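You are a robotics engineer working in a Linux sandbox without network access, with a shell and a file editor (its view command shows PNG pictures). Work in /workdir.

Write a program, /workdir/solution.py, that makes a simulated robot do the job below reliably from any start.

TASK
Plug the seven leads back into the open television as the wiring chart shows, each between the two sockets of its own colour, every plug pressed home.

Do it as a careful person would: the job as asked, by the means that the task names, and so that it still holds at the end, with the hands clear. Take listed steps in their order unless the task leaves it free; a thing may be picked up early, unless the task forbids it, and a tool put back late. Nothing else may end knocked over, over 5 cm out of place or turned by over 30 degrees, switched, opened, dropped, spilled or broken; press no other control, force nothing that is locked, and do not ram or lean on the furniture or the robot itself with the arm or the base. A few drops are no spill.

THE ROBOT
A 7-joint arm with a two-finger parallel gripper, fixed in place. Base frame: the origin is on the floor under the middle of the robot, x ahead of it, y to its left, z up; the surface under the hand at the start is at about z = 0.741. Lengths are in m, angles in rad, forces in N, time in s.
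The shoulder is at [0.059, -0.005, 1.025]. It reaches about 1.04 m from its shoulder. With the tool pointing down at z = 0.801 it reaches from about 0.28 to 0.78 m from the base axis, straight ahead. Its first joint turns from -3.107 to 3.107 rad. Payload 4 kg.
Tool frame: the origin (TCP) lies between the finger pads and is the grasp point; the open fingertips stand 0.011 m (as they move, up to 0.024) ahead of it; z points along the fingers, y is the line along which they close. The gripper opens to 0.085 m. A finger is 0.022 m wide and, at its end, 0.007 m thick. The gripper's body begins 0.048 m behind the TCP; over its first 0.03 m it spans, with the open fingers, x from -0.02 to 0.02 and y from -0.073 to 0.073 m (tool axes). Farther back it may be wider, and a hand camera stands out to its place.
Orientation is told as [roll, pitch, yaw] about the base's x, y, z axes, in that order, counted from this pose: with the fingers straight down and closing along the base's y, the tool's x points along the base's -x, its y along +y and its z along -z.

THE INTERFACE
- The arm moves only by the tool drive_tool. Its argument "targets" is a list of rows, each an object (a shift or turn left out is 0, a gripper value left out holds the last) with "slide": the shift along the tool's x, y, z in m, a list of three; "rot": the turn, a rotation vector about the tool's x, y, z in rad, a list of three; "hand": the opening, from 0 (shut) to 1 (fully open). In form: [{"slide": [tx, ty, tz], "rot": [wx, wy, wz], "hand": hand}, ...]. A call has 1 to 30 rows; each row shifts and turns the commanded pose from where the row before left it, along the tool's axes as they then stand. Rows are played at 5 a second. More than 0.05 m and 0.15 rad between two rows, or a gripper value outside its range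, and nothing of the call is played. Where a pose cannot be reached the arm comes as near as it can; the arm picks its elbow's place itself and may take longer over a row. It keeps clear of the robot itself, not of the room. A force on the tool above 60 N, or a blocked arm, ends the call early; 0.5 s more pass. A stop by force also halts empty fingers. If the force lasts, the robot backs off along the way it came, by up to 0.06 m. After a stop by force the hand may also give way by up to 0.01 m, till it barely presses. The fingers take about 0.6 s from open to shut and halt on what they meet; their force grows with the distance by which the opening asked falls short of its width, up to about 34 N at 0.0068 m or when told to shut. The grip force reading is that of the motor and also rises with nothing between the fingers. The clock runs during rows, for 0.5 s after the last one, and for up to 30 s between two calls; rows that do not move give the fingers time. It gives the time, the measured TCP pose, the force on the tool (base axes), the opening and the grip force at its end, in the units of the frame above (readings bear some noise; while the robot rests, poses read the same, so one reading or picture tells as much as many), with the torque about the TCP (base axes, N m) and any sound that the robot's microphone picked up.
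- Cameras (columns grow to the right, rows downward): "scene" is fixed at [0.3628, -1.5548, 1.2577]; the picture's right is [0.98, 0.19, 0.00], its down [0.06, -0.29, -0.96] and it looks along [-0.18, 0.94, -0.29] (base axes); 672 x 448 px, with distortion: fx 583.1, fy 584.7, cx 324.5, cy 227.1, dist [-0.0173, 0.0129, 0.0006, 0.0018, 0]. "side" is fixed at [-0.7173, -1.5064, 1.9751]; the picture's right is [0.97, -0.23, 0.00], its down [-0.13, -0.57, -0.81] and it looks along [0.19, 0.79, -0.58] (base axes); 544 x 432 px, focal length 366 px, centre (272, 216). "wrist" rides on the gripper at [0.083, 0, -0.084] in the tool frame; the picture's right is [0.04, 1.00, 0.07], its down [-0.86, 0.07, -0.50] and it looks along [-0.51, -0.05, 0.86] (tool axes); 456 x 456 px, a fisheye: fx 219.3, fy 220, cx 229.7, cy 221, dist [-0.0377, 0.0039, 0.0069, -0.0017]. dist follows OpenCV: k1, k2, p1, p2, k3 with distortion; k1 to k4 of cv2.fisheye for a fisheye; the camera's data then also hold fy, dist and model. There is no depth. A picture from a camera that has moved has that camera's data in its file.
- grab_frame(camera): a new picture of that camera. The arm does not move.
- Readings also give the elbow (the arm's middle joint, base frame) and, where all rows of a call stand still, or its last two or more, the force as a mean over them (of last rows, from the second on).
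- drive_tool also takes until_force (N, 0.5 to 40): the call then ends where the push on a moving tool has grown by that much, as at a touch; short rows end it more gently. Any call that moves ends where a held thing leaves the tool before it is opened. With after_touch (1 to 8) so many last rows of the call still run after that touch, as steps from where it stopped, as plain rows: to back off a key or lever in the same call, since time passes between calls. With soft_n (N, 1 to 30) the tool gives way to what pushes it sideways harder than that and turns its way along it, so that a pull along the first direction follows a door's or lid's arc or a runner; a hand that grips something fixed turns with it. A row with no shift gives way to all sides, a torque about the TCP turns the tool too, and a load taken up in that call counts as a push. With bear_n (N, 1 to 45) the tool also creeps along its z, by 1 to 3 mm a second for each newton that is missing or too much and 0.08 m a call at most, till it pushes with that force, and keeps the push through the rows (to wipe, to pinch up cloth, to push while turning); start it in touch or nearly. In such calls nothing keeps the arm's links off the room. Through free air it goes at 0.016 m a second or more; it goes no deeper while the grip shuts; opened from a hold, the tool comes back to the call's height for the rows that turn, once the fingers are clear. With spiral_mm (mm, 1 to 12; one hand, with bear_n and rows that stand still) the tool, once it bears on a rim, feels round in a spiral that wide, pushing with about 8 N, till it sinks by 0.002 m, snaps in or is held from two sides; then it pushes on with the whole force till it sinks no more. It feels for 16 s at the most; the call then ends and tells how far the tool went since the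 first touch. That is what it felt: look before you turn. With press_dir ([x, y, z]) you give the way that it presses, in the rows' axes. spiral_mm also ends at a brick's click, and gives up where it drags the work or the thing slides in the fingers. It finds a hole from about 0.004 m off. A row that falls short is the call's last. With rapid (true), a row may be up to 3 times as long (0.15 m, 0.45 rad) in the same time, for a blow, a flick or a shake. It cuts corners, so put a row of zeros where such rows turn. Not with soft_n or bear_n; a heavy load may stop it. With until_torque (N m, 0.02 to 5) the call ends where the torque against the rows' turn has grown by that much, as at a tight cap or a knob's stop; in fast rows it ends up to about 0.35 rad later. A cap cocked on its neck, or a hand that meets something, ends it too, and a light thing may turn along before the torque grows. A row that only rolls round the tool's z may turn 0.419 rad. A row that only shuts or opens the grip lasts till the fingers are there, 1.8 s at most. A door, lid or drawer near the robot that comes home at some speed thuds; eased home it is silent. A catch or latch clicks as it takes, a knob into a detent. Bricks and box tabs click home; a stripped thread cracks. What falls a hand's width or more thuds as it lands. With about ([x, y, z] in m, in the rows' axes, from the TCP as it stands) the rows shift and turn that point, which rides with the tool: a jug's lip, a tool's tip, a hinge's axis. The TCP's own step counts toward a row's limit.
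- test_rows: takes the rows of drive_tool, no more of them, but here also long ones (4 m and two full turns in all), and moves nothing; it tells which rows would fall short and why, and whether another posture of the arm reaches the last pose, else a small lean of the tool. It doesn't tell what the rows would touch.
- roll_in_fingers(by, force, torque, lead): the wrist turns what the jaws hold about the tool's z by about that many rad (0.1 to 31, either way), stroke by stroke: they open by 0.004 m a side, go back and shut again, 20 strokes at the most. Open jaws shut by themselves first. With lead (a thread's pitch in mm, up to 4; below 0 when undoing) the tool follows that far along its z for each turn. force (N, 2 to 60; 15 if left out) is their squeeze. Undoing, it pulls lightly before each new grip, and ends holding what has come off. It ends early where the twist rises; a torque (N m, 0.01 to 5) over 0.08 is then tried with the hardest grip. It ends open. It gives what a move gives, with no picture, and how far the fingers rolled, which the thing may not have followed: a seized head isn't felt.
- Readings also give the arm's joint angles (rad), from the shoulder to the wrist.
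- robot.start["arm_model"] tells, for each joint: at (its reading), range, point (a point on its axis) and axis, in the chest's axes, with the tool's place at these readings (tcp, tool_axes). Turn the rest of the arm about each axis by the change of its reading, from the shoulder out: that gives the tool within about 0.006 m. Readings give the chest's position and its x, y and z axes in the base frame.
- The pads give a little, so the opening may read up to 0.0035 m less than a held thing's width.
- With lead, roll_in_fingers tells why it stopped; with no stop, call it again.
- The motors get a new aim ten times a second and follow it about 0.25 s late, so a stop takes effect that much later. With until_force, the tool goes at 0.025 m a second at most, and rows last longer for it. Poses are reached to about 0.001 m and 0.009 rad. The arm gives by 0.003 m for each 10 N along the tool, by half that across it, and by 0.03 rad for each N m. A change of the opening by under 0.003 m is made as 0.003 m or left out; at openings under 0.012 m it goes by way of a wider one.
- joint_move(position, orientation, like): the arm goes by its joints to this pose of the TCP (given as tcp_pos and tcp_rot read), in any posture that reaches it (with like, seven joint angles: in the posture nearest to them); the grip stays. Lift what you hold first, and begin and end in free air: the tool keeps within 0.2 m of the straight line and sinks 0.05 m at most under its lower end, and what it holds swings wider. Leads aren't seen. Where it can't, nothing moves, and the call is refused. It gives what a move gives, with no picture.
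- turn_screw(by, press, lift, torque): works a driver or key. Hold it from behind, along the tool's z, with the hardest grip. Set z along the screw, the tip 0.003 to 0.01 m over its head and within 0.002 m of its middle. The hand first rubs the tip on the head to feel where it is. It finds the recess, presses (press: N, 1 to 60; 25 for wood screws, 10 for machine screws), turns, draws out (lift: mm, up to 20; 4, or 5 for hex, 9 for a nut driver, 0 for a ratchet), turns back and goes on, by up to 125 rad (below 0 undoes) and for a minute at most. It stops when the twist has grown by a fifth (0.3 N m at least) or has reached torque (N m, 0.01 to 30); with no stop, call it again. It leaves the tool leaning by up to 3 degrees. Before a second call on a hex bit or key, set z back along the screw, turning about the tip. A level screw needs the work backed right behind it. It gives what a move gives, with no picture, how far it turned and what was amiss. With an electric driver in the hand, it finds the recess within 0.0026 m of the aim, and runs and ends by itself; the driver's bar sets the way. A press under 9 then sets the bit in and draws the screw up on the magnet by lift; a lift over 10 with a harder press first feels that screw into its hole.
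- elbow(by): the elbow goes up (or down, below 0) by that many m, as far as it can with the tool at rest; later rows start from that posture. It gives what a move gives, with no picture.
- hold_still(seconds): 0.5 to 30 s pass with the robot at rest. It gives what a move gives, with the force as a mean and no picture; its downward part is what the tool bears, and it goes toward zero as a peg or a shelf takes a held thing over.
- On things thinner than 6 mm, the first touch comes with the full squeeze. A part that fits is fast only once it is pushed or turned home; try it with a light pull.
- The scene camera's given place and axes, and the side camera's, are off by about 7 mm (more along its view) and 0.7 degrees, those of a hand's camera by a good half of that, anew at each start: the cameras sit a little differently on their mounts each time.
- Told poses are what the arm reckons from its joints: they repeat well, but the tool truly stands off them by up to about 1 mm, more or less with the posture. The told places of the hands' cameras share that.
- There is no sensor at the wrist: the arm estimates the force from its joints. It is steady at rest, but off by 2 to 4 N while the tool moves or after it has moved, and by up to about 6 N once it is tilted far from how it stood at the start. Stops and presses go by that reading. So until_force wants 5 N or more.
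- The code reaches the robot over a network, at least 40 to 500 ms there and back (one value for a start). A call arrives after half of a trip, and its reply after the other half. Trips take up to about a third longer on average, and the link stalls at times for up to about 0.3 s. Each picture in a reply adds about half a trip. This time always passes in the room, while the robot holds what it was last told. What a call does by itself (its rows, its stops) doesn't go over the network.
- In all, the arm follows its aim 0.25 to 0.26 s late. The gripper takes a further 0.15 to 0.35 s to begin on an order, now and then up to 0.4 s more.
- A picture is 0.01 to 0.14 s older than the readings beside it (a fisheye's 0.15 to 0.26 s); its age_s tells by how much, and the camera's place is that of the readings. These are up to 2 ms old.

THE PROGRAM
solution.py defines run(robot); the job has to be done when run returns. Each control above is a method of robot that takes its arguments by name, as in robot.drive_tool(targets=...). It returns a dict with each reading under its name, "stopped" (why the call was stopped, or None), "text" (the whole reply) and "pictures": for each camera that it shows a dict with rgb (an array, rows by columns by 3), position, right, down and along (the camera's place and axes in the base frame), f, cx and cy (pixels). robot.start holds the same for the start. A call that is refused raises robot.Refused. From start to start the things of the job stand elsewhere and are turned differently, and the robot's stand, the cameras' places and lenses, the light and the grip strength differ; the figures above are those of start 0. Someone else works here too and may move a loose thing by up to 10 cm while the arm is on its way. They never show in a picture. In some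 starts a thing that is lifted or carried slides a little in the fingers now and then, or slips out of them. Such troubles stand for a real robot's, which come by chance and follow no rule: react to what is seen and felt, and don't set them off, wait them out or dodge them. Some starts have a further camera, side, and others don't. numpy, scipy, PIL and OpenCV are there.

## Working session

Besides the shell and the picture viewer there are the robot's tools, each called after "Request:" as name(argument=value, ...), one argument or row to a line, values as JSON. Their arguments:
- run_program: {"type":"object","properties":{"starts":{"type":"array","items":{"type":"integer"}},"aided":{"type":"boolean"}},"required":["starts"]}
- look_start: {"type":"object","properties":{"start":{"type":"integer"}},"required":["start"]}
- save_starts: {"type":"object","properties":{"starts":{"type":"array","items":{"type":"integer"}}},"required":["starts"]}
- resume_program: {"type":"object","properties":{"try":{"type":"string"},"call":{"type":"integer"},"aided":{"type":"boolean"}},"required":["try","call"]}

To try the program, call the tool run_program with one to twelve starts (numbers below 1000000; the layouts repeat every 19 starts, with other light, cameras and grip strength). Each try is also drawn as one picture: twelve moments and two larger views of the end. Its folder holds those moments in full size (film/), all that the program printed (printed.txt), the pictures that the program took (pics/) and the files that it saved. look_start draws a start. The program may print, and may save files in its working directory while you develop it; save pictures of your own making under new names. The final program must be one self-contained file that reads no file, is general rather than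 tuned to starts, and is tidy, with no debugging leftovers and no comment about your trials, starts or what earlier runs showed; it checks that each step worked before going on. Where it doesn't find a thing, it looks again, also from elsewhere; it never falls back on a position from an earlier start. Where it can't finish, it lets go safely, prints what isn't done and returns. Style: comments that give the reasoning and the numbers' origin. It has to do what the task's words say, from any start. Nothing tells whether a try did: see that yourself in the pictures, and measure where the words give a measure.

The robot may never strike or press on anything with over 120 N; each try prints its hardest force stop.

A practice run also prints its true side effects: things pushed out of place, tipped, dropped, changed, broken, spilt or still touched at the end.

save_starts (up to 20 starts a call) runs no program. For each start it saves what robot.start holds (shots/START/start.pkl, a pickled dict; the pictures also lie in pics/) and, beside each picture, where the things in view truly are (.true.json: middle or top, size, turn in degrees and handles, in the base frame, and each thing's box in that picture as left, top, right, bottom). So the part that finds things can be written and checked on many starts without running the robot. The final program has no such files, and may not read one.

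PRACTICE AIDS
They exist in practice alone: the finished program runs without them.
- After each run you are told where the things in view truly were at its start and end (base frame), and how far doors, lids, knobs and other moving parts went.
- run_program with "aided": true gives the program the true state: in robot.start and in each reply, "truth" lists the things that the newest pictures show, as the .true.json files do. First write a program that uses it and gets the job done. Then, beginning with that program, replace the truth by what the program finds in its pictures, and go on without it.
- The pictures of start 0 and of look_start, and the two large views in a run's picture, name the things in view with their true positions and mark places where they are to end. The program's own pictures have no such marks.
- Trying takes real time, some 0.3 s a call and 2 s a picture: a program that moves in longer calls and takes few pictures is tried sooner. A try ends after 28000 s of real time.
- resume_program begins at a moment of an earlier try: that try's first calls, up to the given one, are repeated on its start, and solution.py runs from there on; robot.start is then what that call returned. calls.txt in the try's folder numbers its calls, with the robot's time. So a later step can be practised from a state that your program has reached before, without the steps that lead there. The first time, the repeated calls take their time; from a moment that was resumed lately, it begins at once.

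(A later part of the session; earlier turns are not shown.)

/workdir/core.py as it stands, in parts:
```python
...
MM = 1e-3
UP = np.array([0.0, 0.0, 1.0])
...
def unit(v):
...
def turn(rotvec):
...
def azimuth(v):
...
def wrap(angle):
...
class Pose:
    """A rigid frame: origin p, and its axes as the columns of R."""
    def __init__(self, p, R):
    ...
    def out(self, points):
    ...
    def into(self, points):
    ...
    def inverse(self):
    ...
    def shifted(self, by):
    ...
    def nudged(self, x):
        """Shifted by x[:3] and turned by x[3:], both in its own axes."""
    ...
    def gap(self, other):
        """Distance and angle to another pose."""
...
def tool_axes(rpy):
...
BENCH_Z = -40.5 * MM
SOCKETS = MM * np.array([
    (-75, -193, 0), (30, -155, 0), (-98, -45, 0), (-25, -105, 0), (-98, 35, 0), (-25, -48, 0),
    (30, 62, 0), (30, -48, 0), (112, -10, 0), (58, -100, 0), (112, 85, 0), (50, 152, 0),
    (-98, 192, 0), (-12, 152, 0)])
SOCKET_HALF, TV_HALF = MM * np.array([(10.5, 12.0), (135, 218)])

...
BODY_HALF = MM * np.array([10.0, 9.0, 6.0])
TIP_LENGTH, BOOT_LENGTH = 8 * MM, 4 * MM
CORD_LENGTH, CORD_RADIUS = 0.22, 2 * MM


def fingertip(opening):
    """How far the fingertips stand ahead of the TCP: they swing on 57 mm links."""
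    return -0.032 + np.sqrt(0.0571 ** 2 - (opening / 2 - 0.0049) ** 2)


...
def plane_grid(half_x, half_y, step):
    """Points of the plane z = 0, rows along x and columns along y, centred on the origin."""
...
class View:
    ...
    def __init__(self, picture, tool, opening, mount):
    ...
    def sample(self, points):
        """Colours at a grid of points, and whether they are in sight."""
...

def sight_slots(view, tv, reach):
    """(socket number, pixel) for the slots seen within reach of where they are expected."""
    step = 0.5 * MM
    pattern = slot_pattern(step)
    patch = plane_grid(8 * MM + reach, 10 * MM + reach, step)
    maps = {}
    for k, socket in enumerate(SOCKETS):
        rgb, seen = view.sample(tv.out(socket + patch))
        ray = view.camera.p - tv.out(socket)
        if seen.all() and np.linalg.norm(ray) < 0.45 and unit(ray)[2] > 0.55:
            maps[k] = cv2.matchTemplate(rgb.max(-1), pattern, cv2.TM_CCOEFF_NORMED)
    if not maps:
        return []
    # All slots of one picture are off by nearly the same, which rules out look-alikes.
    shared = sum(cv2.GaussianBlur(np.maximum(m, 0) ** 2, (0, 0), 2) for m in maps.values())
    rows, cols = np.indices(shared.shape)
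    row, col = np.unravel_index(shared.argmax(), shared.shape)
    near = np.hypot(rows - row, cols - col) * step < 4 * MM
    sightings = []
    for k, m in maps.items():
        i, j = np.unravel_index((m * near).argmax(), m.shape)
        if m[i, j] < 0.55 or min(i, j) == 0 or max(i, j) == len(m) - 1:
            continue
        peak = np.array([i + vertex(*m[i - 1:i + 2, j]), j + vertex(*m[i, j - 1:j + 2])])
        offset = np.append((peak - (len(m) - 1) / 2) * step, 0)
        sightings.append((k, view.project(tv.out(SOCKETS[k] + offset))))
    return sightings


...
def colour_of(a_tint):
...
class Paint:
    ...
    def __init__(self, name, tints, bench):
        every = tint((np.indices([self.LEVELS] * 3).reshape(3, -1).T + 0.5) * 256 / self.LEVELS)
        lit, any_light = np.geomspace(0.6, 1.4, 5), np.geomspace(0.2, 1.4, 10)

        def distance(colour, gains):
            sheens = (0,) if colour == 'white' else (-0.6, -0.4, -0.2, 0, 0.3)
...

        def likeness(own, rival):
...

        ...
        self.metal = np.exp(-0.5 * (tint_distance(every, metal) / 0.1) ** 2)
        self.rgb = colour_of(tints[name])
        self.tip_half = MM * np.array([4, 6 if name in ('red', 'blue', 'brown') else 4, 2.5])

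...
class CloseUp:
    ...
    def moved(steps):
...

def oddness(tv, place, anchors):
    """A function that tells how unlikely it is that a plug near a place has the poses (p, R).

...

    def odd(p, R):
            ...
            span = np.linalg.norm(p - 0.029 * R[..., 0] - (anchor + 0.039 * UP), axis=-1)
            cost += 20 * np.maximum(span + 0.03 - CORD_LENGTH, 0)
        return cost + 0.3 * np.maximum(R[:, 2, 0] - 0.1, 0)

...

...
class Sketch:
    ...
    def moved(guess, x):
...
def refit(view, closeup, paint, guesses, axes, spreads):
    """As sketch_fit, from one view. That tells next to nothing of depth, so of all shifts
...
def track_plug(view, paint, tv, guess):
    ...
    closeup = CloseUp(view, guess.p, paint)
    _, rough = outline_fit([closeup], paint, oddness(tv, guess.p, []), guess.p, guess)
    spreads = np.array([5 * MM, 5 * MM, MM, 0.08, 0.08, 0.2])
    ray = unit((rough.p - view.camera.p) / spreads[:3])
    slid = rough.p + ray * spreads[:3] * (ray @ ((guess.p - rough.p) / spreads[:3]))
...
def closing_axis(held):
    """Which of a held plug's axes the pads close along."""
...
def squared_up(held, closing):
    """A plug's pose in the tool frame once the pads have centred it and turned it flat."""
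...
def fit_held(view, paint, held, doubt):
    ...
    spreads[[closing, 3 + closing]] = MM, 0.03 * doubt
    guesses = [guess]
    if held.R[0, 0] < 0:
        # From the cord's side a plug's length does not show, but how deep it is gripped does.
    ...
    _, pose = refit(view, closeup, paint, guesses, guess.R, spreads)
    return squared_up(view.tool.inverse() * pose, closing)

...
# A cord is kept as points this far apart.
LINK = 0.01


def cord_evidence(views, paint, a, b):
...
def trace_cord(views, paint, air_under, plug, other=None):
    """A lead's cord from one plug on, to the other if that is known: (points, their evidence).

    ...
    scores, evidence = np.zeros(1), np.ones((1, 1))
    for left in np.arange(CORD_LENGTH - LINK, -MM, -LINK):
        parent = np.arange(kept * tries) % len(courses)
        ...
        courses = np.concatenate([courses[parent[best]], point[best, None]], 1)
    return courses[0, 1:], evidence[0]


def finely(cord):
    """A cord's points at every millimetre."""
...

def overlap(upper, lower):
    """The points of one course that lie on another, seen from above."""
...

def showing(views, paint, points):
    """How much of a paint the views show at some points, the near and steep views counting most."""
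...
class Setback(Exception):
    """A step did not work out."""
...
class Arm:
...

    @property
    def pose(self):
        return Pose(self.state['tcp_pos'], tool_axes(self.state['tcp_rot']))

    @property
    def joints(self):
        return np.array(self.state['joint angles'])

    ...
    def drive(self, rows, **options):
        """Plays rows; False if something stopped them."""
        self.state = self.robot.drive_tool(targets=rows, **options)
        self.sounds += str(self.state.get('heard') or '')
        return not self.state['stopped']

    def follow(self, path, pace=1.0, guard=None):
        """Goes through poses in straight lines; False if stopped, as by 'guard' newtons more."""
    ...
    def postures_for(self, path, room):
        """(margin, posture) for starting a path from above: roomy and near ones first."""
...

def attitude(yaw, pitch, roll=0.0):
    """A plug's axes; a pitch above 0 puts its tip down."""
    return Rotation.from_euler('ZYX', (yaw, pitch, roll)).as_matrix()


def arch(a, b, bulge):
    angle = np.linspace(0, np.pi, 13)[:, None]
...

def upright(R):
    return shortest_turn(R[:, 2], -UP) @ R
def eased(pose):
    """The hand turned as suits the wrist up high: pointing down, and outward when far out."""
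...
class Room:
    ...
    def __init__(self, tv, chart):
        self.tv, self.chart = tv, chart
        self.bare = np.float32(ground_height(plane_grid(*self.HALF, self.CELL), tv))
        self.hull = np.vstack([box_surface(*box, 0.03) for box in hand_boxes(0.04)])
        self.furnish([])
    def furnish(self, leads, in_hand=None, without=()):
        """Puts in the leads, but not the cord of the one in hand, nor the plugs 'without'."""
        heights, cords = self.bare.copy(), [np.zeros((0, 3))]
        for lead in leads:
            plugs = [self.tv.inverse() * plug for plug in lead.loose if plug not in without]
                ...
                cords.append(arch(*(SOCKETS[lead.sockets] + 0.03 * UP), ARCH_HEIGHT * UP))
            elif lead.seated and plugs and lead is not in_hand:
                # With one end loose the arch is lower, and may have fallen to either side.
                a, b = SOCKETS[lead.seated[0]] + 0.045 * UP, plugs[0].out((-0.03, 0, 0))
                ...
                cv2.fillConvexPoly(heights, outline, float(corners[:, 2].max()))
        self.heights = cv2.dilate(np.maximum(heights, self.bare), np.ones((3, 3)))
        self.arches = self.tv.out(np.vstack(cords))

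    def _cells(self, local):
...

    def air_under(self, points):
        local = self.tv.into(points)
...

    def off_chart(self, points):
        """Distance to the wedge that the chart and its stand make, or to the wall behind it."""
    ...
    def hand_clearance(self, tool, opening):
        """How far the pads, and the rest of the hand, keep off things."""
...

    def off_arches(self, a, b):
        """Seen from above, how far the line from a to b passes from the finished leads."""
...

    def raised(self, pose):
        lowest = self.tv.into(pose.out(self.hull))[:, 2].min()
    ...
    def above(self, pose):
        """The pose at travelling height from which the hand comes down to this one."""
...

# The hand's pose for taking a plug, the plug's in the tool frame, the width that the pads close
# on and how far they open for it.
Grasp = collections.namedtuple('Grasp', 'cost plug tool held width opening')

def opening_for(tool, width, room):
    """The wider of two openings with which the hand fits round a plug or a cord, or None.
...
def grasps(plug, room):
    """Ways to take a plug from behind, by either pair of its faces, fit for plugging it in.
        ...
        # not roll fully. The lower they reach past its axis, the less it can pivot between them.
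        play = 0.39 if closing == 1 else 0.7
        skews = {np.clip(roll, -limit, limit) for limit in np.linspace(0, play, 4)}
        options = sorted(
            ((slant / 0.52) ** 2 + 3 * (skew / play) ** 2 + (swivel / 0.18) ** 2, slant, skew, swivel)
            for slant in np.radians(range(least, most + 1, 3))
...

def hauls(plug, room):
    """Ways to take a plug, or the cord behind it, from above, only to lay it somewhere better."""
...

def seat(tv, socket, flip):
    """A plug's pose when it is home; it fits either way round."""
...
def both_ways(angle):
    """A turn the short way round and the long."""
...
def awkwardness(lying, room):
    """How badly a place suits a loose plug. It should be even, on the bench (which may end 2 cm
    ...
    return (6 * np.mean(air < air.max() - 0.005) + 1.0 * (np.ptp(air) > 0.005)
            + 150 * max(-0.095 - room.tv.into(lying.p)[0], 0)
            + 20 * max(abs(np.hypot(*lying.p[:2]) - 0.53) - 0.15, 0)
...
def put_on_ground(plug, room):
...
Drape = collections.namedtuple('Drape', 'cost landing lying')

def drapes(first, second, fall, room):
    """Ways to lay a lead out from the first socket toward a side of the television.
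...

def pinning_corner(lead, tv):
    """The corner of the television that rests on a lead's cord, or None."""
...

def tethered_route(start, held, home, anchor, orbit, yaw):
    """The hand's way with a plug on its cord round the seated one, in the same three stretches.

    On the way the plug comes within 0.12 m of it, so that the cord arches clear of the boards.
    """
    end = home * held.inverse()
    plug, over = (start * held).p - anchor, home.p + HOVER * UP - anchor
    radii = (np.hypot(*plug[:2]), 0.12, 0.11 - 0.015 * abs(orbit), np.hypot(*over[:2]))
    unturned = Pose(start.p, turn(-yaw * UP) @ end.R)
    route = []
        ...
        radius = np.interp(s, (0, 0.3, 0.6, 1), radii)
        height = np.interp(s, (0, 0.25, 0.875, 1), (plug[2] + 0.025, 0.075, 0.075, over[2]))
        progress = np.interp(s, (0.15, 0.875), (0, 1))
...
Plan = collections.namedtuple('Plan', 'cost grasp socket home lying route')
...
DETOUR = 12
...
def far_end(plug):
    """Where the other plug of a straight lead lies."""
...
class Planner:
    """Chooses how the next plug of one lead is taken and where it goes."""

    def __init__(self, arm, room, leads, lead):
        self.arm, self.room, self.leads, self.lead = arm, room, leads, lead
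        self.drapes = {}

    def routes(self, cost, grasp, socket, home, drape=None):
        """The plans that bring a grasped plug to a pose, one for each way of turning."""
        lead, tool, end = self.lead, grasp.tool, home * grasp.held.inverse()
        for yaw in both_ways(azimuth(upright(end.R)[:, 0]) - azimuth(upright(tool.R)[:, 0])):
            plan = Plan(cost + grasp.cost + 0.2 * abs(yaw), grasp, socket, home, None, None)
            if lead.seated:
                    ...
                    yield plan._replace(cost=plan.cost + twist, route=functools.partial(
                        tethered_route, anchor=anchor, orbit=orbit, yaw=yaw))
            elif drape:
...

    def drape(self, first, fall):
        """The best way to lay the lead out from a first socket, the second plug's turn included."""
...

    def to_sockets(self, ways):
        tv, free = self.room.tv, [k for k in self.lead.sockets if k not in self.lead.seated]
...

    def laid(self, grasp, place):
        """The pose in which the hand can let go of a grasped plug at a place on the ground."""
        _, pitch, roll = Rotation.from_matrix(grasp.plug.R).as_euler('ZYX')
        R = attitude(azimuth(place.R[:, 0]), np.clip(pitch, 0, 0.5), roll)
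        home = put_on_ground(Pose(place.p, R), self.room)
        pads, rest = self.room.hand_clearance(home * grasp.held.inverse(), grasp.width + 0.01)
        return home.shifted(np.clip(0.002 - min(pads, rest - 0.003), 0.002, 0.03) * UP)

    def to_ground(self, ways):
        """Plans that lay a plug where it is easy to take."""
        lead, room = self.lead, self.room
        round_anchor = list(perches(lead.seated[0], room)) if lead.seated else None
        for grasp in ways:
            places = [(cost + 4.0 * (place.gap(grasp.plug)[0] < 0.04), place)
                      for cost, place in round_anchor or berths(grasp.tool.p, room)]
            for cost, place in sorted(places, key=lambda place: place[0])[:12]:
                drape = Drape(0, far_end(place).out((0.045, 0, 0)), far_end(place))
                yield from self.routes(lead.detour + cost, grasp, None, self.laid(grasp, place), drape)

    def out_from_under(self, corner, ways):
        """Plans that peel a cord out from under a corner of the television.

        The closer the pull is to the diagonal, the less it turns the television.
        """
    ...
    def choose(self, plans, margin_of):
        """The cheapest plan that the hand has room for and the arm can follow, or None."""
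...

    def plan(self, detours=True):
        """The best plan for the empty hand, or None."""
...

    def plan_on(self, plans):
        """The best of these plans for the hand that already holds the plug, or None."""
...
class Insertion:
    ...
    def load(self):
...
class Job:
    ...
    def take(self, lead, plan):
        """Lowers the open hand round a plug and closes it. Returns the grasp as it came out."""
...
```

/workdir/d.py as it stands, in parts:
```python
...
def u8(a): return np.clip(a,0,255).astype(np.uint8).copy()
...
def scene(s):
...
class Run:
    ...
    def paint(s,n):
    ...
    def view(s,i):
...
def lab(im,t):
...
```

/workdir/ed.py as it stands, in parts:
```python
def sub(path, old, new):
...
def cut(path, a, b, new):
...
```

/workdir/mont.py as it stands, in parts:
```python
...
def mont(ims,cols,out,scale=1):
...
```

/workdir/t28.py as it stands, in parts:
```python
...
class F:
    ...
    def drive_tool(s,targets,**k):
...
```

```bash
cd /workdir && export OMP_NUM_THREADS=1 OPENBLAS_NUM_THREADS=1 && cat > t38.py <<'E'
from d import *
import re
R=sys.argv[1]; S=collections.defaultdict(list)
for f in sorted(glob.glob(f'runs/{R}_start*')):
    r=Run(f[5:]); s=f.split('start')[1]; cur=None
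    for e in r.ev:
        if e['tag']=='state': cur=None
        if e['tag']=='held': held=e['seen']; name=e['name']
        if e['tag']=='press':
            if cur is None:
                sl=round(np.degrees(np.arctan2(held.R[0,0],held.R[2,0]))); cur=[s,name,e['pic'],sl,0,0,False]
                S[('cord' if sl<0 else 'steep' if sl>34 else 'flat',int(2000*BODY_HALF[closing_axis(held)]))].append(cur)
            cur[4]+=1
        if e['tag']=='pushed': cur[5]+=1; cur[6]=bool(e['snapped'])
for k,v in sorted(S.items()):
    print(k,len(v),'first push',sum(c[5]==1 and c[6] for c in v),'first attempt',sum(c[4]==1 and c[6] for c in v),'ok',sum(c[6] for c in v))
    for c in v:
        if c[4]>1 or not c[6]: print('    ',c)
E
python3 t38.py 012; grep -h "wanted 0.004" runs/01*/printed.txt | head; cat pl.py | head -30
```

```text
('cord', 12) 2 first push 1 first attempt 2 ok 2
('cord', 18) 23 first push 13 first attempt 19 ok 20
     ['10', 'green', 28, -63, 1, 1, False]
     ['10', 'red', 53, -51, 2, 13, True]
     ['21', 'green', 33, -50, 1, 3, False]
     ['26', 'yellow', 131, -54, 2, 5, False]
('flat', 12) 3 first push 2 first attempt 3 ok 3
('flat', 18) 102 first push 91 first attempt 101 ok 102
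     ['26', 'blue', 63, 22, 2, 2, True]
('steep', 12) 6 first push 5 first attempt 6 ok 6
('steep', 18) 29 first push 22 first attempt 27 ok 28
     ['10', 'red', 62, 44, 2, 2, True]
     ['11', 'red', 43, 38, 3, 11, False]
   width 0.0024 wanted 0.004 [ 1.4 -1.3  0.3]
   width 0.0 wanted 0.004 [0.9 0.7 0. ]
   width 0.002 wanted 0.004 [ 0.4 -0.6  2.1]
import sys,re
# pl.py run start pic : compact push log of the turn containing pic
for a in sys.argv[2:]:
    s,pic=map(int,a.split(':')); T=open(f'runs/{sys.argv[1]}_start{s}/printed.txt').read().split('\n== ')[1:]
    t=[x for x in T if int(x.split()[5])<=pic][-1]; o=f'\n{a} {t[:8]}'
    for l in t.splitlines():
        w=l.split(); n=re.findall(r'-?\d+\.?\d*(?:e-?\d+)?',l)
        if w[0]=='push': o+=f' {float(n[0]):.1f}/{-float(n[3]):.0f}'+(f'({float(n[2]):.0f})' if abs(float(n[2])-z0)>1 else '')+('!' if 'True' in l else '')
        elif w[0]=='feel': z0=float(n[2]); o+=f' |[{float(n[1]):.1f},{z0:.1f}]'
        elif w[0]=='level': o+=f' L{float(n[0]):.1f}'
        elif w[0]=='held': o+=f'\n  H({n[0]},{n[2]},{n[4]})'+(f'T({n[7]},{n[9]},t{n[10]})' if len(n)>8 else '')
        elif w[0]=='plan': o+=' plan '+' '.join(re.findall(r'slant \S+',l))
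        elif 'lead:' in l: o+=' '+l
    print(o,end='')
```

```bash
cd /workdir && ls shots/12 shots/12/pics && cat mont.py && python3 - <<'E'
import cv2,glob,json
from mont import mont
ims=[cv2.imread(glob.glob(f'shots/{s}/pics/*wrist.png')[0])[...,::-1] for s in range(12,19)]
import numpy as np
print(json.load(open(glob.glob('shots/12/pics/*scene.true.json')[0])) if 0 else [ (t['name']) for t in json.load(open(glob.glob('shots/12/pics/*scene*true.json')[0]))] )
E
```

```text
shots/12:
pics
start.pkl

shots/12/pics:
000_scene.json
000_scene.png
000_scene.true.json
000_side.json
000_side.png
000_side.true.json
000_wrist.json
000_wrist.png
000_wrist.true.json
import sys,cv2,numpy as np,pickle
def mont(ims,cols,out,scale=1):
    ims=[cv2.resize(i,None,fx=scale,fy=scale,interpolation=cv2.INTER_CUBIC) if scale!=1 else i for i in ims]
    h=max(i.shape[0] for i in ims);w=max(i.shape[1] for i in ims)
    rows=(len(ims)+cols-1)//cols
    M=np.zeros((rows*h,cols*w,3),np.uint8)
    for k,i in enumerate(ims): M[k//cols*h:k//cols*h+i.shape[0],k%cols*w:k%cols*w+i.shape[1]]=i
    cv2.imwrite(out,M[:,:,::-1])
if __name__=='__main__':
    L=pickle.load(open(sys.argv[1]+'/log.pkl','rb'))
    idx=eval(sys.argv[2]); 
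    mont([list(L[i]['pictures'].values())[0]['rgb'] for i in idx if i<len(L)],int(sys.argv[3]),sys.argv[5] if len(sys.argv)>5 else 'v/m.png',float(sys.argv[4]))Traceback (most recent call last):
  File "<stdin>", line 5, in <module>
TypeError: string indices must be integers, not 'str'
```

Request:
look_start(
  start=12,
)

```text
time_s: 0.0
tcp_pos: [0.4933, -0.2283, 1.0349]
tcp_rot: [0.0, -0.002, 0.0]
ft_force: [0.0, 0.0, 0.0]
wrist_torque: [0.0, 0.0, 0.0]
grip_width: 0.0852
finger_force: 0.0
joint angles: [-0.096, 0.483, 0.648, 1.337, -0.29, 1.412, -2.41]
elbow: [0.2581, -0.026, 1.3949]
chest position: [0.0, 0.0001, 1.0249]
chest axes: [[1.0, -0.0004, 0.0], [0.0004, 1.0, 0.0], [0.0, 0.0, 1.0]]
pictures: runs/014_start12/pics/000_scene.png, runs/014_start12/pics/000_wrist.png, runs/014_start12/pics/000_side.png
```

View /workdir/runs/014_start12/pics/000_side.png

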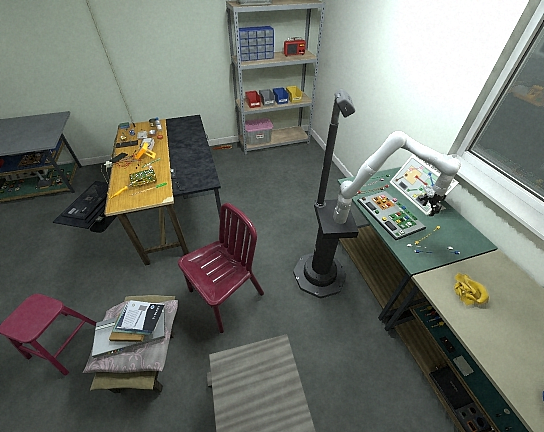

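```bash
cd /workdir && ls runs | tail -5; python3 - <<'E'
import json,glob,numpy as np
d=json.load(open('shots/12/pics/000_side.true.json')); print(type(d), list(d)[:5])
T=d[list(d)[0]] if not isinstance(d,list) else d
for k,v in d.items():
    if isinstance(v,list): print(k,[t.get('name') for t in v]); T=v
print([t for t in T if 'plug' not in t['name']][:4])
for s in range(19):
    P=[]
    for f in glob.glob(f'shots/{s}/pics/*.true.json'):
        d=json.load(open(f))
        for v in d.values():
            if isinstance(v,list): P+=[t['centre'] for t in v if 'plug' in t['name']]
    P=np.array(P); print(s,P.min(0).round(3),P.max(0).round(3))
E
```

```text
012_start25
012_start26
012_start8
012_start9
014_start12
<class 'dict'> ['time_s', 'things']
things ['brown lead', 'brown plug', 'brown plug', 'pink lead', 'pink plug', 'pink plug', 'red lead', 'red plug', 'red plug', 'blue lead', 'blue plug', 'blue plug', 'green lead', 'green plug', 'green plug', 'yellow lead']
[{'name': 'brown lead', 'centre': [0.359, 0.277, 0.751], 'corners': [[0.466, 0.303, 0.754], [0.466, 0.303, 0.754], [0.252, 0.253, 0.754], [0.252, 0.253, 0.754]], 'top_z': 0.754}, {'name': 'pink lead', 'centre': [0.408, 0.38, 0.751], 'corners': [[0.509, 0.418, 0.754], [0.509, 0.418, 0.754], [0.306, 0.344, 0.754], [0.306, 0.344, 0.754]], 'top_z': 0.754}, {'name': 'red lead', 'centre': [0.405, 0.304, 0.751], 'corners': [[0.52, 0.332, 0.754], [0.52, 0.332, 0.754], [0.291, 0.279, 0.754], [0.291, 0.279, 0.754]], 'top_z': 0.754}, {'name': 'blue lead', 'centre': [0.615, -0.348, 0.751], 'corners': [[0.73, -0.359, 0.754], [0.501, -0.334, 0.754], [0.501, -0.334, 0.754], [0.73, -0.359, 0.754]], 'top_z': 0.754}]
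0 [ 0.202 -0.526  0.747] [0.687 0.341 0.747]
1 [ 0.284 -0.565  0.75 ] [0.783 0.221 0.75 ]
2 [ 0.264 -0.501  0.737] [0.751 0.364 0.737]
3 [ 0.216 -0.268  0.739] [0.791 0.516 0.739]
4 [ 0.388 -0.583  0.75 ] [0.702 0.213 0.751]
5 [ 0.354 -0.473  0.737] [0.721 0.399 0.739]
6 [ 0.241 -0.545  0.742] [0.705 0.319 0.742]
7 [ 0.152 -0.483  0.739] [0.633 0.394 0.739]
8 [ 0.231 -0.335  0.743] [0.73  0.512 0.743]
9 [ 0.392 -0.479  0.74 ] [0.764 0.343 0.742]
10 [ 0.322 -0.409  0.745] [0.676 0.456 0.745]
11 [ 0.311 -0.384  0.737] [0.661 0.451 0.741]
12 [ 0.236 -0.36   0.754] [0.746 0.476 0.754]
13 [ 0.456 -0.479  0.746] [0.868 0.218 0.746]
14 [ 0.359 -0.436  0.74 ] [0.72  0.453 0.742]
15 [ 0.362 -0.481  0.755] [0.763 0.357 0.758]
16 [ 0.25  -0.599  0.752] [0.641 0.244 0.754]
17 [ 0.288 -0.584  0.745] [0.777 0.286 0.745]
18 [ 0.329 -0.498  0.739] [0.756 0.291 0.742]
```

```bash
cd /workdir && export OMP_NUM_THREADS=1 OPENBLAS_NUM_THREADS=1 && cat > t39.py <<'E'
from d import *
ims=[]
for s in (8,9,10,11,19,20,21,22,23,24,25,26):
    r=Run(f'012_start{s}'); n=r.ev[0]['pic']
    vs=[r.view(i) for i in range(max(n-6,0),n+5)]
    pts=r.tv.out(plane_grid(0.5,0.85,0.005)+(0.1,0,BENCH_Z)); tot,w=0,1e-6
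    for v in vs:
        rgb,seen=v.sample(pts); ww=(seen/np.linalg.norm(pts-v.camera.p,axis=-1)**8)[...,None]; tot=tot+rgb*ww; w=w+ww
    im=u8(tot/w)
    for y in (-0.5,0.5): cv2.line(im,(int((y+0.85)/0.005),0),(int((y+0.85)/0.005),200),(255,0,255))
    for x in (-0.1,0.25): cv2.line(im,(0,int((x+0.4)/0.005)),(340,int((x+0.4)/0.005)),(255,0,255))
    ims.append(lab(im[::-1,::-1],f'{s} yaw {azimuth(r.tv.R[:,0]):.2f} ch {azimuth(r.chart.R[:,0]):.2f}'))
mont(ims,3,'v/m.png')
E
python3 t39.py
```

```text
(no output)
```

View /workdir/v/m.png

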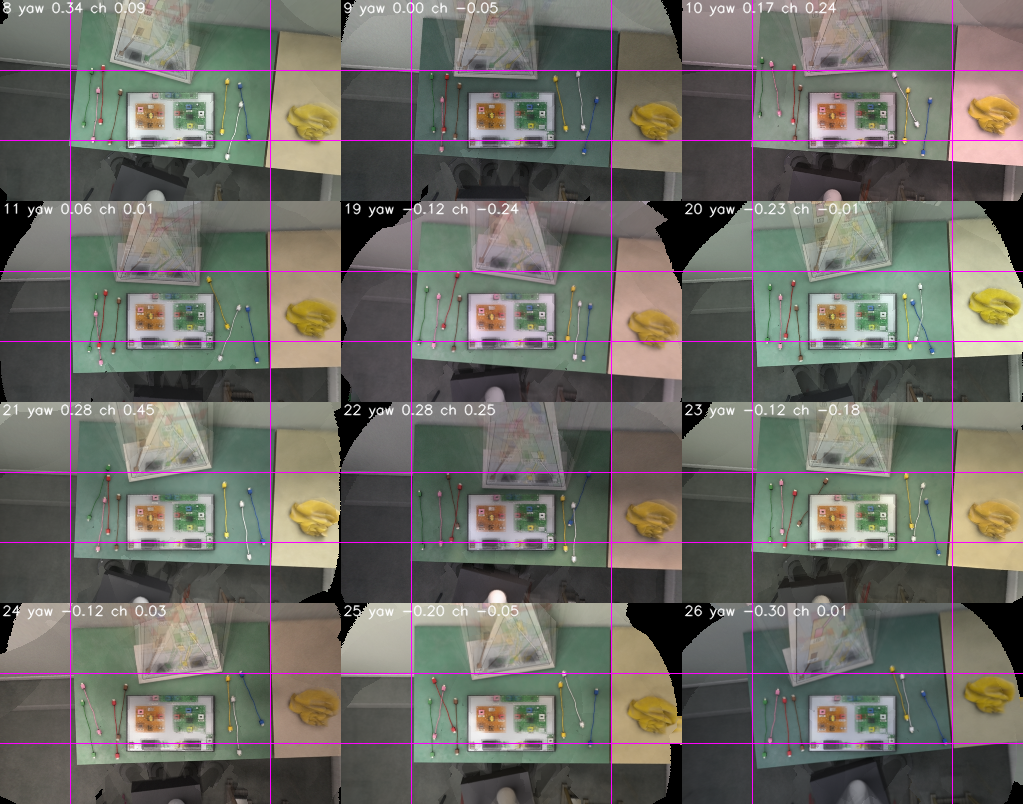

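```bash
cd /workdir && cat ed.py && cat > e1.py <<'E'
from ed import *
# p1
sub(1,"CORD_LENGTH, CORD_RADIUS = 0.22, 2 * MM\n","""CORD_LENGTH, CORD_RADIUS = 0.22, 2 * MM
CORD_LENGTHS = {'white': 0.236, 'yellow': 0.216, 'green': 0.234, 'red': 0.233, 'blue': 0.228,
                'pink': 0.213, 'brown': 0.217}
""")
sub(1,"SOCKET_HALF, TV_HALF =","""# Sockets are filled from the middle outward, so that no lead is laid out across a finished one.
SOCKET_TURNS = np.repeat([6, 1, 0, 2, 3, 4, 5], 2)
SOCKET_HALF, TV_HALF =""")
# p2
sub(2,"def sight_slots(view, tv, reach):","def sight_slots(view, tv, reach, likeness=0.55):")
sub(2,"if m[i, j] < 0.55 or","if m[i, j] < likeness or")
# p3
sub(3,"        self.rgb = colour_of(tints[name])\n","        self.rgb, self.length = colour_of(tints[name]), CORD_LENGTHS[name]\n")
sub(3,"def oddness(tv, place, anchors):","def oddness(tv, place, anchors=(), length=CORD_LENGTH):")
sub(3,"span + 0.03 - CORD_LENGTH","span + 0.03 - length")
sub(3,"oddness(tv, guess.p, []), guess.p","oddness(tv, guess.p), guess.p")
sub(3,"    spreads = np.array([5 * MM, 5 * MM, MM, 0.08, 0.08, 0.2])\n","""    # From over the cord a slide along the ground looks like a dip, which is the likelier there.
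    from_behind = unit(guess.p - view.camera.p) @ guess.R[:, 0] > 0.7
    spreads = np.array([5 * MM, 5 * MM, (2.5 if from_behind else 1) * MM, 0.08, 0.08, 0.2])
""")
cut(3,"    guesses = [guess]\n    if held.R[0, 0] < 0:","    return squared_up(view.tool.inverse() * pose","    _, pose = refit(view, closeup, paint, [guess], guess.R, spreads)\n")
sub(3,"LINK = 0.01\n","LINK = 0.01\nCord = collections.namedtuple('Cord', 'points evidence')\n")
sub(3,'''to the other if that is known: (points, their evidence).''','''to the other if that is known.''')
sub(3,"for left in np.arange(CORD_LENGTH - LINK, -MM, -LINK):","for left in LINK * np.arange(round(paint.length / LINK))[::-1]:")
sub(3,"    return courses[0, 1:], evidence[0]\n",'''    return Cord(courses[0, 1:], evidence[0])


def pointing(place, way):
    """The pose of an unrolled plug that points some way."""
    return Pose(place, attitude(azimuth(way), -np.arcsin(unit(way)[2])))


def plug_ending(cord):
    """Where the plug at a cord's end has to be."""
    way = unit(cord.points[-1] - cord.points[-4])
    return pointing(cord.points[-1] + (BODY_HALF[0] + BOOT_LENGTH) * way, way)
''')
cut(3,"def overlap(upper, lower):","def showing(",'''def overlap(upper, lower, within):
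    """The points of one course that lie within some distance of another, seen from above."""
    upper, lower = finely(upper), finely(lower)
    return upper[np.linalg.norm((upper[:, None] - lower)[..., :2], axis=-1).min(1) < within]


''')
cut(5,"def attitude(","def arch(","")
sub(1,"def fingertip(opening):",'''def attitude(yaw, pitch, roll=0.0):
    """A plug's axes; a pitch above 0 puts its tip down."""
    return Rotation.from_euler('ZYX', (yaw, pitch, roll)).as_matrix()


def fingertip(opening):''')
# p4
sub(4,"""        self.state = self.robot.drive_tool(targets=rows, **options)
""","""        try:
            self.state = self.robot.drive_tool(targets=rows, **options)
        except self.robot.Refused as refusal:
            raise Setback(f'a move was refused ({refusal})') from refusal
""")
sub(4,"""    @property
    def force(self):""","""    @property
    def holds(self):
        # Shut pads read nothing when they are empty, and 2 mm on a cord.
        return self.opening > MM

    @property
    def force(self):""")
# p5 Room
sub(5,"        self.tv, self.chart = tv, chart\n","""        self.tv, self.chart = tv, chart
        self.bench = tv     # where the television first lay, which tells where the bench ends
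""")
sub(5,"""        heights, cords = self.bare.copy(), [np.zeros((0, 3))]
""","""        heights, cords, strewn = self.bare.copy(), [np.zeros((0, 3))], [np.zeros((0, 3))]
""")
sub(5,"""            elif lead.seated and plugs and lead is not in_hand:
""","""            elif lead.cord and lead is not in_hand:
                (cords if lead.seated else strewn).append(self.tv.into(lead.cord.points))
            elif lead.seated and plugs and lead is not in_hand:
""")
sub(5,"""        self.heights = cv2.dilate(np.maximum(heights, self.bare), np.ones((3, 3)))
        self.arches = self.tv.out(np.vstack(cords))
""","""        for points in map(finely, strewn[1:]):
            np.maximum.at(heights, self._index(points), points[:, 2] + CORD_RADIUS)
        self.heights = cv2.dilate(np.maximum(heights, self.bare), np.ones((3, 3)))
        self.arches, self.strewn = self.tv.out(np.vstack(cords)), self.tv.out(np.vstack(strewn))
""")
cut(5,"    def air_under(self, points):","    def off_chart(",'''    def _index(self, local):
        j, i = np.moveaxis(np.round(self._cells(local)).astype(int), -1, 0)
        return np.clip(i, 0, self.bare.shape[0] - 1), np.clip(j, 0, self.bare.shape[1] - 1)

    def air_under(self, points):
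        local = self.tv.into(points)
        return local[..., 2] - self.heights[self._index(local)]

    def air_under_cord(self, points):
        """As air_under, but with no leads, and with no bench in front of the television."""
        local = self.tv.into(points)
        air = local[..., 2] - self.bare[self._index(local)]
        return np.where(self.bench.into(points)[..., 0] < -0.155, np.maximum(air, CORD_RADIUS), air)

''')
cut(5,"    def off_arches(","    def raised(","")
sub(5,"def upright(R):",'''def passing(a, b, points):
    """Seen from above, how far the line from a to b passes from some points."""
    return np.linalg.norm((np.linspace(a, b, 30)[:, None] - points)[..., :2], axis=-1).min(initial=1)


def upright(R):''')
# grasps
sub(5,"""# The hand's pose for taking a plug, the plug's in the tool frame, the width that the pads close
# on and how far they open for it.
Grasp = collections.namedtuple('Grasp', 'cost plug tool held width opening')""","""# The hand's pose for taking a plug, the pose of what it then holds in the tool frame, the width
# that the pads close on, how far they open for it, and how far behind the plug they take the cord.
Grasp = collections.namedtuple('Grasp', 'cost plug tool held width opening tail', defaults=[0])""")
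sub(5,"play = 0.39 if closing == 1 else 0.7","play = 0.25 if closing == 1 else 0.5")
sub(5,"3 * (skew / play) ** 2 +","2 * (skew / play) ** 2 +")
cut(5,"def hauls(plug, room):","def seat(",'''def hand_over(place, yaw, tilt, width, dip):
    """The hand's pose from above, with the fingertips 'dip' under a place."""
    hand = eased(Pose(place, tool_axes((0, 0, yaw)))).nudged([0, 0, 0, 0, tilt, 0])
    return hand.shifted(-dip * UP - fingertip(width) * hand.R[:, 2])


def hauls(plug, room):
    """Ways to take a plug from above, only to lay it somewhere better."""
    options = sorted(
        (150 * ahead + (swivel / 0.35) ** 2 * (1 + min(plug.R[2, 0], 0)) + abs(tilt)
         + 500 * (0.005 - dip), ahead, swivel, tilt, dip)
        for ahead, swivel, tilt, dip in itertools.product(
            (0, 0.005, 0.01), (0, 0.3, -0.3, 0.6, -0.6), (0, 0.35, -0.35), (0.005, 0.003, 0.001)))
    width = 2 * BODY_HALF[2]
    for flip in (0, np.pi):
        for cost, ahead, swivel, tilt, dip in options:
            yaw = azimuth(plug.R[:, 0]) + swivel + flip
            tool = hand_over(plug.out((ahead, 0, 0)), yaw, tilt, width, dip)
            opening = opening_for(tool, width, room)
            if opening:
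                yield Grasp(cost, plug, tool, tool.inverse() * plug, width, opening)
                break


def pinches(plug, cord, room):
    """Ways to take the cord behind a plug, for one that the hand cannot get at or that is hidden."""
    ends = np.linalg.norm(cord.points[[0, -1]] - plug.p, axis=1)
    points, evidence = (values[::1 if ends[0] < ends[1] else -1] for values in cord)
    width = 2 * CORD_RADIUS
    for k, flip in itertools.product((2, 3, 4, 6, 8, 10, 12), (0, np.pi)):
        spot, air = pointing(points[k], points[k - 1] - points[k + 1]), room.air_under(points[k])
        if air < 0.006:     # within the trace's error of the ground
            spot = spot.shifted((CORD_RADIUS - air) * UP)
        cost = 0.5 + 0.25 * k + 8 * spot.R[2, 0] ** 4 + 10 * max(0.3 - evidence[k], 0)
        for dip, tilt in itertools.product((0.008, 0.004, 0.001), (0, 0.35, -0.35)):
            tool = hand_over(spot.p, azimuth(spot.R[:, 0]) + flip, tilt, width, dip)
            opening = opening_for(tool, width, room)
            # A finished lead must not get between the pads as well.
            if opening and np.linalg.norm(room.arches - tool.p, axis=1).min(initial=1) > 0.025:
                yield Grasp(cost + abs(tilt), plug, tool, tool.inverse() * spot, width, opening,
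                            k * LINK + BOOT_LENGTH + BODY_HALF[0])
                break


''')
sub(5,"150 * max(-0.095 - room.tv.into(lying.p)[0], 0)","150 * max(-0.095 - room.bench.into(lying.p)[0], 0)")
cut(5,"def drapes(first","def pinning_corner",'''def settled(way, tv, fall, room):
    """Where the free plug comes to rest when a cord is laid out some way from its socket.

    Returns how far off the television's edge is that way, and the plug's pose. The cord's arch
    falls to the side 'fall' of the x axis. As it is springy, it then draws the plug back to
    0.16 m, or to that edge, and turns it (figures measured on these leads).
    """
    start, along = tv.into(way.p), way.R[:, 0] @ tv.R
    edge = ((TV_HALF - start[:2] * np.sign(along[:2])) / (np.abs(along[:2]) + 1e-6)).min()
    aside = -fall * np.sign(along[1]) * np.interp(edge, (0.12, 0.16), (0.045, 0.025))
    pitch = np.interp(edge, (0.05, 0.105, 0.135), (0.14, 0.31, 0.45))
    lying = way * Pose((np.clip(edge + 0.03, 0.16, 0.205), aside, 0), attitude(-9 * aside, pitch))
    return edge, put_on_ground(lying, room)


def drapes(first, second, fall, room):
    """Ways to lay a lead out from the first socket toward a side of the television.

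    Laid out along the slot, the cord is not twisted. Its arch falls away from the leaning hand;
    with the cord veering a little to that side, the free plug stays flat.
    """
    tv = room.tv
    for side, veer in itertools.product((1, -1), np.radians(range(-30, 31, 6))):
        way = tv * Pose(SOCKETS[first], turn((side * np.pi / 2 + veer) * UP))
        edge, lying = settled(way, tv, fall, room)
        swing = abs(wrap(azimuth(way.into(tv.out(SOCKETS[second])))))
        cost = ((veer + 0.15 * side * fall) / 0.22) ** 2 + 0.3 * swing + 5.0 * (edge > 0.18)
        cost += 100 * max(0.04 - passing(way.p, way.out((0.2, 0, 0)), room.arches), 0)
        # The plug touches down 45 mm beyond the cord's reach and is then drawn into line.
        landing = way.out((0.245, 0, BENCH_Z + BODY_HALF[1]))
        cost += 150 * max(-0.11 - room.bench.into(landing)[0], 0)
        yield Drape(cost + awkwardness(lying, room), landing, lying)


def perches(first, length, room):
    """Where the hand can lay a plug whose cord is anchored in the first socket.

    Yields the cost, the pose to lay it in and the pose that it comes to rest in.
    """
    anchor = room.tv.out(SOCKETS[first])
    for angle in np.radians(range(0, 360, 12)):
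        way = Pose(anchor, turn(angle * UP))
        edge, lying = settled(way, room.tv, 0, room)
        place = way.nudged([length - 0.015, 0, 0, 0, 0, 0])
        if edge > length - 0.045:       # the cord does not reach down to the bench
            place = way.nudged([0.16, 0, 0, 0, 0, 0])
            lying = put_on_ground(place.nudged([0, 0, 0, 0, 0.3, 0]), room)
        cost = max(awkwardness(place, room), awkwardness(lying, room))
        yield cost + 100 * max(0.04 - passing(anchor, place.p, room.arches), 0), place, lying


def berths(near, room):
    """(cost, pose): where a free lead can be laid out beside the television, by one plug."""
    for (x, yaw), y, side in itertools.product(((0.16, 0), (0.2, 0), (-0.06, np.pi)),
                                               np.arange(0.27, 0.42, 0.02), (1, -1)):
        lying = room.bench * Pose((x, side * y, BENCH_Z + BODY_HALF[2]), turn(yaw * UP))
        ends = lying.out([(0.03, 0, 0), (-0.28, 0, 0)])
        free = min(passing(*ends, room.strewn), np.abs(room.tv.into(ends)[:, 1]).min() - TV_HALF[1])
        yield (5 * np.linalg.norm(lying.p - near) + 120 * max(0.04 - free, 0)
               + awkwardness(lying, room)), lying


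''')
sub(5,"def settled(way, tv, fall, room):","def settled(way, fall, room):")
sub(5,"start, along = tv.into(way.p), way.R[:, 0] @ tv.R","start, along = room.tv.into(way.p), way.R[:, 0] @ room.tv.R")
sub(5,"settled(way, tv, fall, room)","settled(way, fall, room)")
sub(5,"settled(way, room.tv, 0, room)","settled(way, 0, room)")
sub(5,"def tethered_route(start, held, home, anchor, orbit, yaw):","def tethered_route(start, held, home, anchor, orbit, yaw, tail):")
sub(5,"""so that the cord arches clear of the boards.
""","""so that the cord arches clear of the boards.
    A hand that holds the cord, with a tail hanging from it, comes closer in and goes higher.
""")
sub(5,"    radii = (np.hypot(*plug[:2]), 0.12, 0.11 - 0.015 * abs(orbit), np.hypot(*over[:2]))\n","""    close = np.array([0.12, 0.11 - 0.015 * abs(orbit)]) * (1 - tail / CORD_LENGTH)
    radii, high = (np.hypot(*plug[:2]), *close, np.hypot(*over[:2])), 0.075 + 0.25 * tail
""")
sub(5,"(plug[2] + 0.025, 0.075, 0.075, over[2])","(plug[2] + 0.025, high, high, over[2])")
sub(5,"tethered_route, anchor=anchor, orbit=orbit, yaw=yaw))","tethered_route, anchor=anchor, orbit=orbit, yaw=yaw, tail=grasp.tail))")
sub(5,"plan = Plan(cost + grasp.cost + 0.2 * abs(yaw), grasp, socket, home, None, None)","plan = Plan(cost + 0.2 * abs(yaw), grasp, socket, home, None, None)")
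sub(5,"""        for yaw in both_ways(azimuth(upright(end.R)""","""        # A lead that lies across this one slides off where the lifted cord is steep, but is
        # carried along on the level stretch behind the held plug.
        cost += grasp.cost + sum(100 * max(0.13 - np.linalg.norm(place - tool.p), 0)
                                 for place in lead.burdens)
        for yaw in both_ways(azimuth(upright(end.R)""")
cut(5,"    def drape(self, first, fall):","    def to_sockets(",'''    def forecast(self, first, lying):
        """What it will cost to plug in the second plug from where it is to lie.

        Since that is only roughly known, it counts half.
        """
        later = copy.copy(self.lead)
        later.moved([lying])
        later.seated, later.misses = [first], 0
        leads = [later if lead is self.lead else lead for lead in self.leads]
        sequel = Planner(self.arm, copy.copy(self.room), leads, later).direct_plan()
        return 0.5 * (min(sequel.cost, DETOUR) if sequel else DETOUR) - 3

    def drape(self, first, fall):
        """The best way to lay the lead out from a first socket, the second plug's turn included."""
        if (first, fall) not in self.drapes:
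            second = sum(self.lead.sockets) - first
            drape = min(drapes(first, second, fall, self.room), key=lambda way: way.cost)
            if drape.cost < DETOUR:
                drape = drape._replace(cost=drape.cost + self.forecast(first, drape.lying))
            self.drapes[first, fall] = drape
        return self.drapes[first, fall]

''')
cut(5,"    def laid(self, grasp, place):","    def out_from_under(",'''    def laid(self, grasp, place):
        """The pose in which the hand can let go of what it holds, for the plug to lie at a place."""
        taken = grasp.tool * grasp.held if grasp.tail else grasp.plug
        _, pitch, roll = Rotation.from_matrix(taken.R).as_euler('ZYX')
        R = attitude(azimuth(place.R[:, 0]), np.clip(pitch, 0, 0.3 if grasp.tail else 0.5), roll)
        home = put_on_ground(Pose(place.out((-0.9 * grasp.tail, 0, 0)), R), self.room)
        pads, rest = self.room.hand_clearance(home * grasp.held.inverse(), grasp.width + 0.01)
        return home.shifted(np.clip(0.002 - min(pads, rest - 0.003), 0.002 + 0.2 * grasp.tail, 0.04) * UP)

    def to_ground(self, ways):
        """Plans that lay a plug where it is easy to take."""
        lead, room, round_anchor = self.lead, self.room, []
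        for first in lead.seated:
            best = sorted(perches(first, lead.paint.length, room), key=lambda perch: perch[0])[:10]
            round_anchor = [(cost + self.forecast(first, lying), place) for cost, place, lying in best]
        for grasp in ways:
            places = [(cost + 3.0 * (place.gap(grasp.plug)[0] < 0.04), place)
                      for cost, place in round_anchor or berths(grasp.tool.p, room)]
            for cost, place in sorted(places, key=lambda place: place[0])[:8]:
                drape = Drape(0, far_end(place).out((0.045, 0, 0)), far_end(place))
                yield from self.routes(lead.detour + cost, grasp, None, self.laid(grasp, place), drape)

''')
cut(5,"    def plan(self, detours=True):","    def plan_on(",'''    def firm_grasps(self):
        lead, ways = self.lead, []
        for plug in [] if lead.hidden else lead.loose:
            self.room.furnish(self.leads, lead, [plug])
            ways += grasps(plug, self.room)
        return self.in_reach(ways)

    def all_grasps(self):
        lead, ways = self.lead, []
        for plug in lead.loose:
            self.room.furnish(self.leads, lead)
            ways += pinches(plug, lead.cord, self.room) if lead.cord else []
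            self.room.furnish(self.leads, lead, [plug])
            ways += [] if lead.hidden else hauls(plug, self.room)
        return self.firm_grasps() + self.in_reach(ways)

    def in_reach(self, ways):
        self.room.furnish(self.leads, self.lead, self.lead.loose)
        return [way for way in ways if self.arm.postures_for([way.tool], self.room)]

    def best_margin(self, path):
        return max([-1] + [margin for margin, _ in self.arm.postures_for(path, self.room)])

    def direct_plan(self):
        return self.choose(self.to_sockets(self.firm_grasps()), self.best_margin)

    def plan(self):
        """The best plan for the empty hand, or None."""
        corner = pinning_corner(self.lead, self.room.tv)
        if corner is not None:
            return self.choose(self.out_from_under(corner, self.all_grasps()), self.best_margin)
        direct = None if self.only_aside else self.direct_plan()
        if direct and direct.cost < self.lead.detour:
            return direct
        detour = self.choose(self.to_ground(self.all_grasps()), self.best_margin)
        return min(filter(None, (direct, detour)), key=lambda plan: plan.cost, default=None)

''')
sub(5,"""    def __init__(self, arm, room, leads, lead):
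        self.arm, self.room, self.leads, self.lead = arm, room, leads, lead
        self.drapes = {}
""","""    def __init__(self, arm, room, leads, lead, only_aside=False):
        self.arm, self.room, self.leads, self.lead = arm, room, leads, lead
        self.only_aside, self.drapes = only_aside, {}
""")
E
python3 e1.py
```

```text
def sub(path, old, new):
    path='/workdir/src/'+{'1':'p1_model','2':'p2_scene','3':'p3_plugs','4':'p4_arm','5':'p5_plan','6':'p6_job','7':'p7_job'}.get(str(path),path)+'.py'
    s=open(path).read(); assert s.count(old)==1,(path,old,s.count(old)); open(path,'w').write(s.replace(old,new))
def cut(path, a, b, new):
    path='/workdir/src/'+{'1':'p1_model','2':'p2_scene','3':'p3_plugs','4':'p4_arm','5':'p5_plan','6':'p6_job','7':'p7_job'}.get(str(path),path)+'.py'
    s=open(path).read(); i=s.index(a); j=s.index(b,i+1) if b else len(s); open(path,'w').write(s[:i]+new+s[j:])
```

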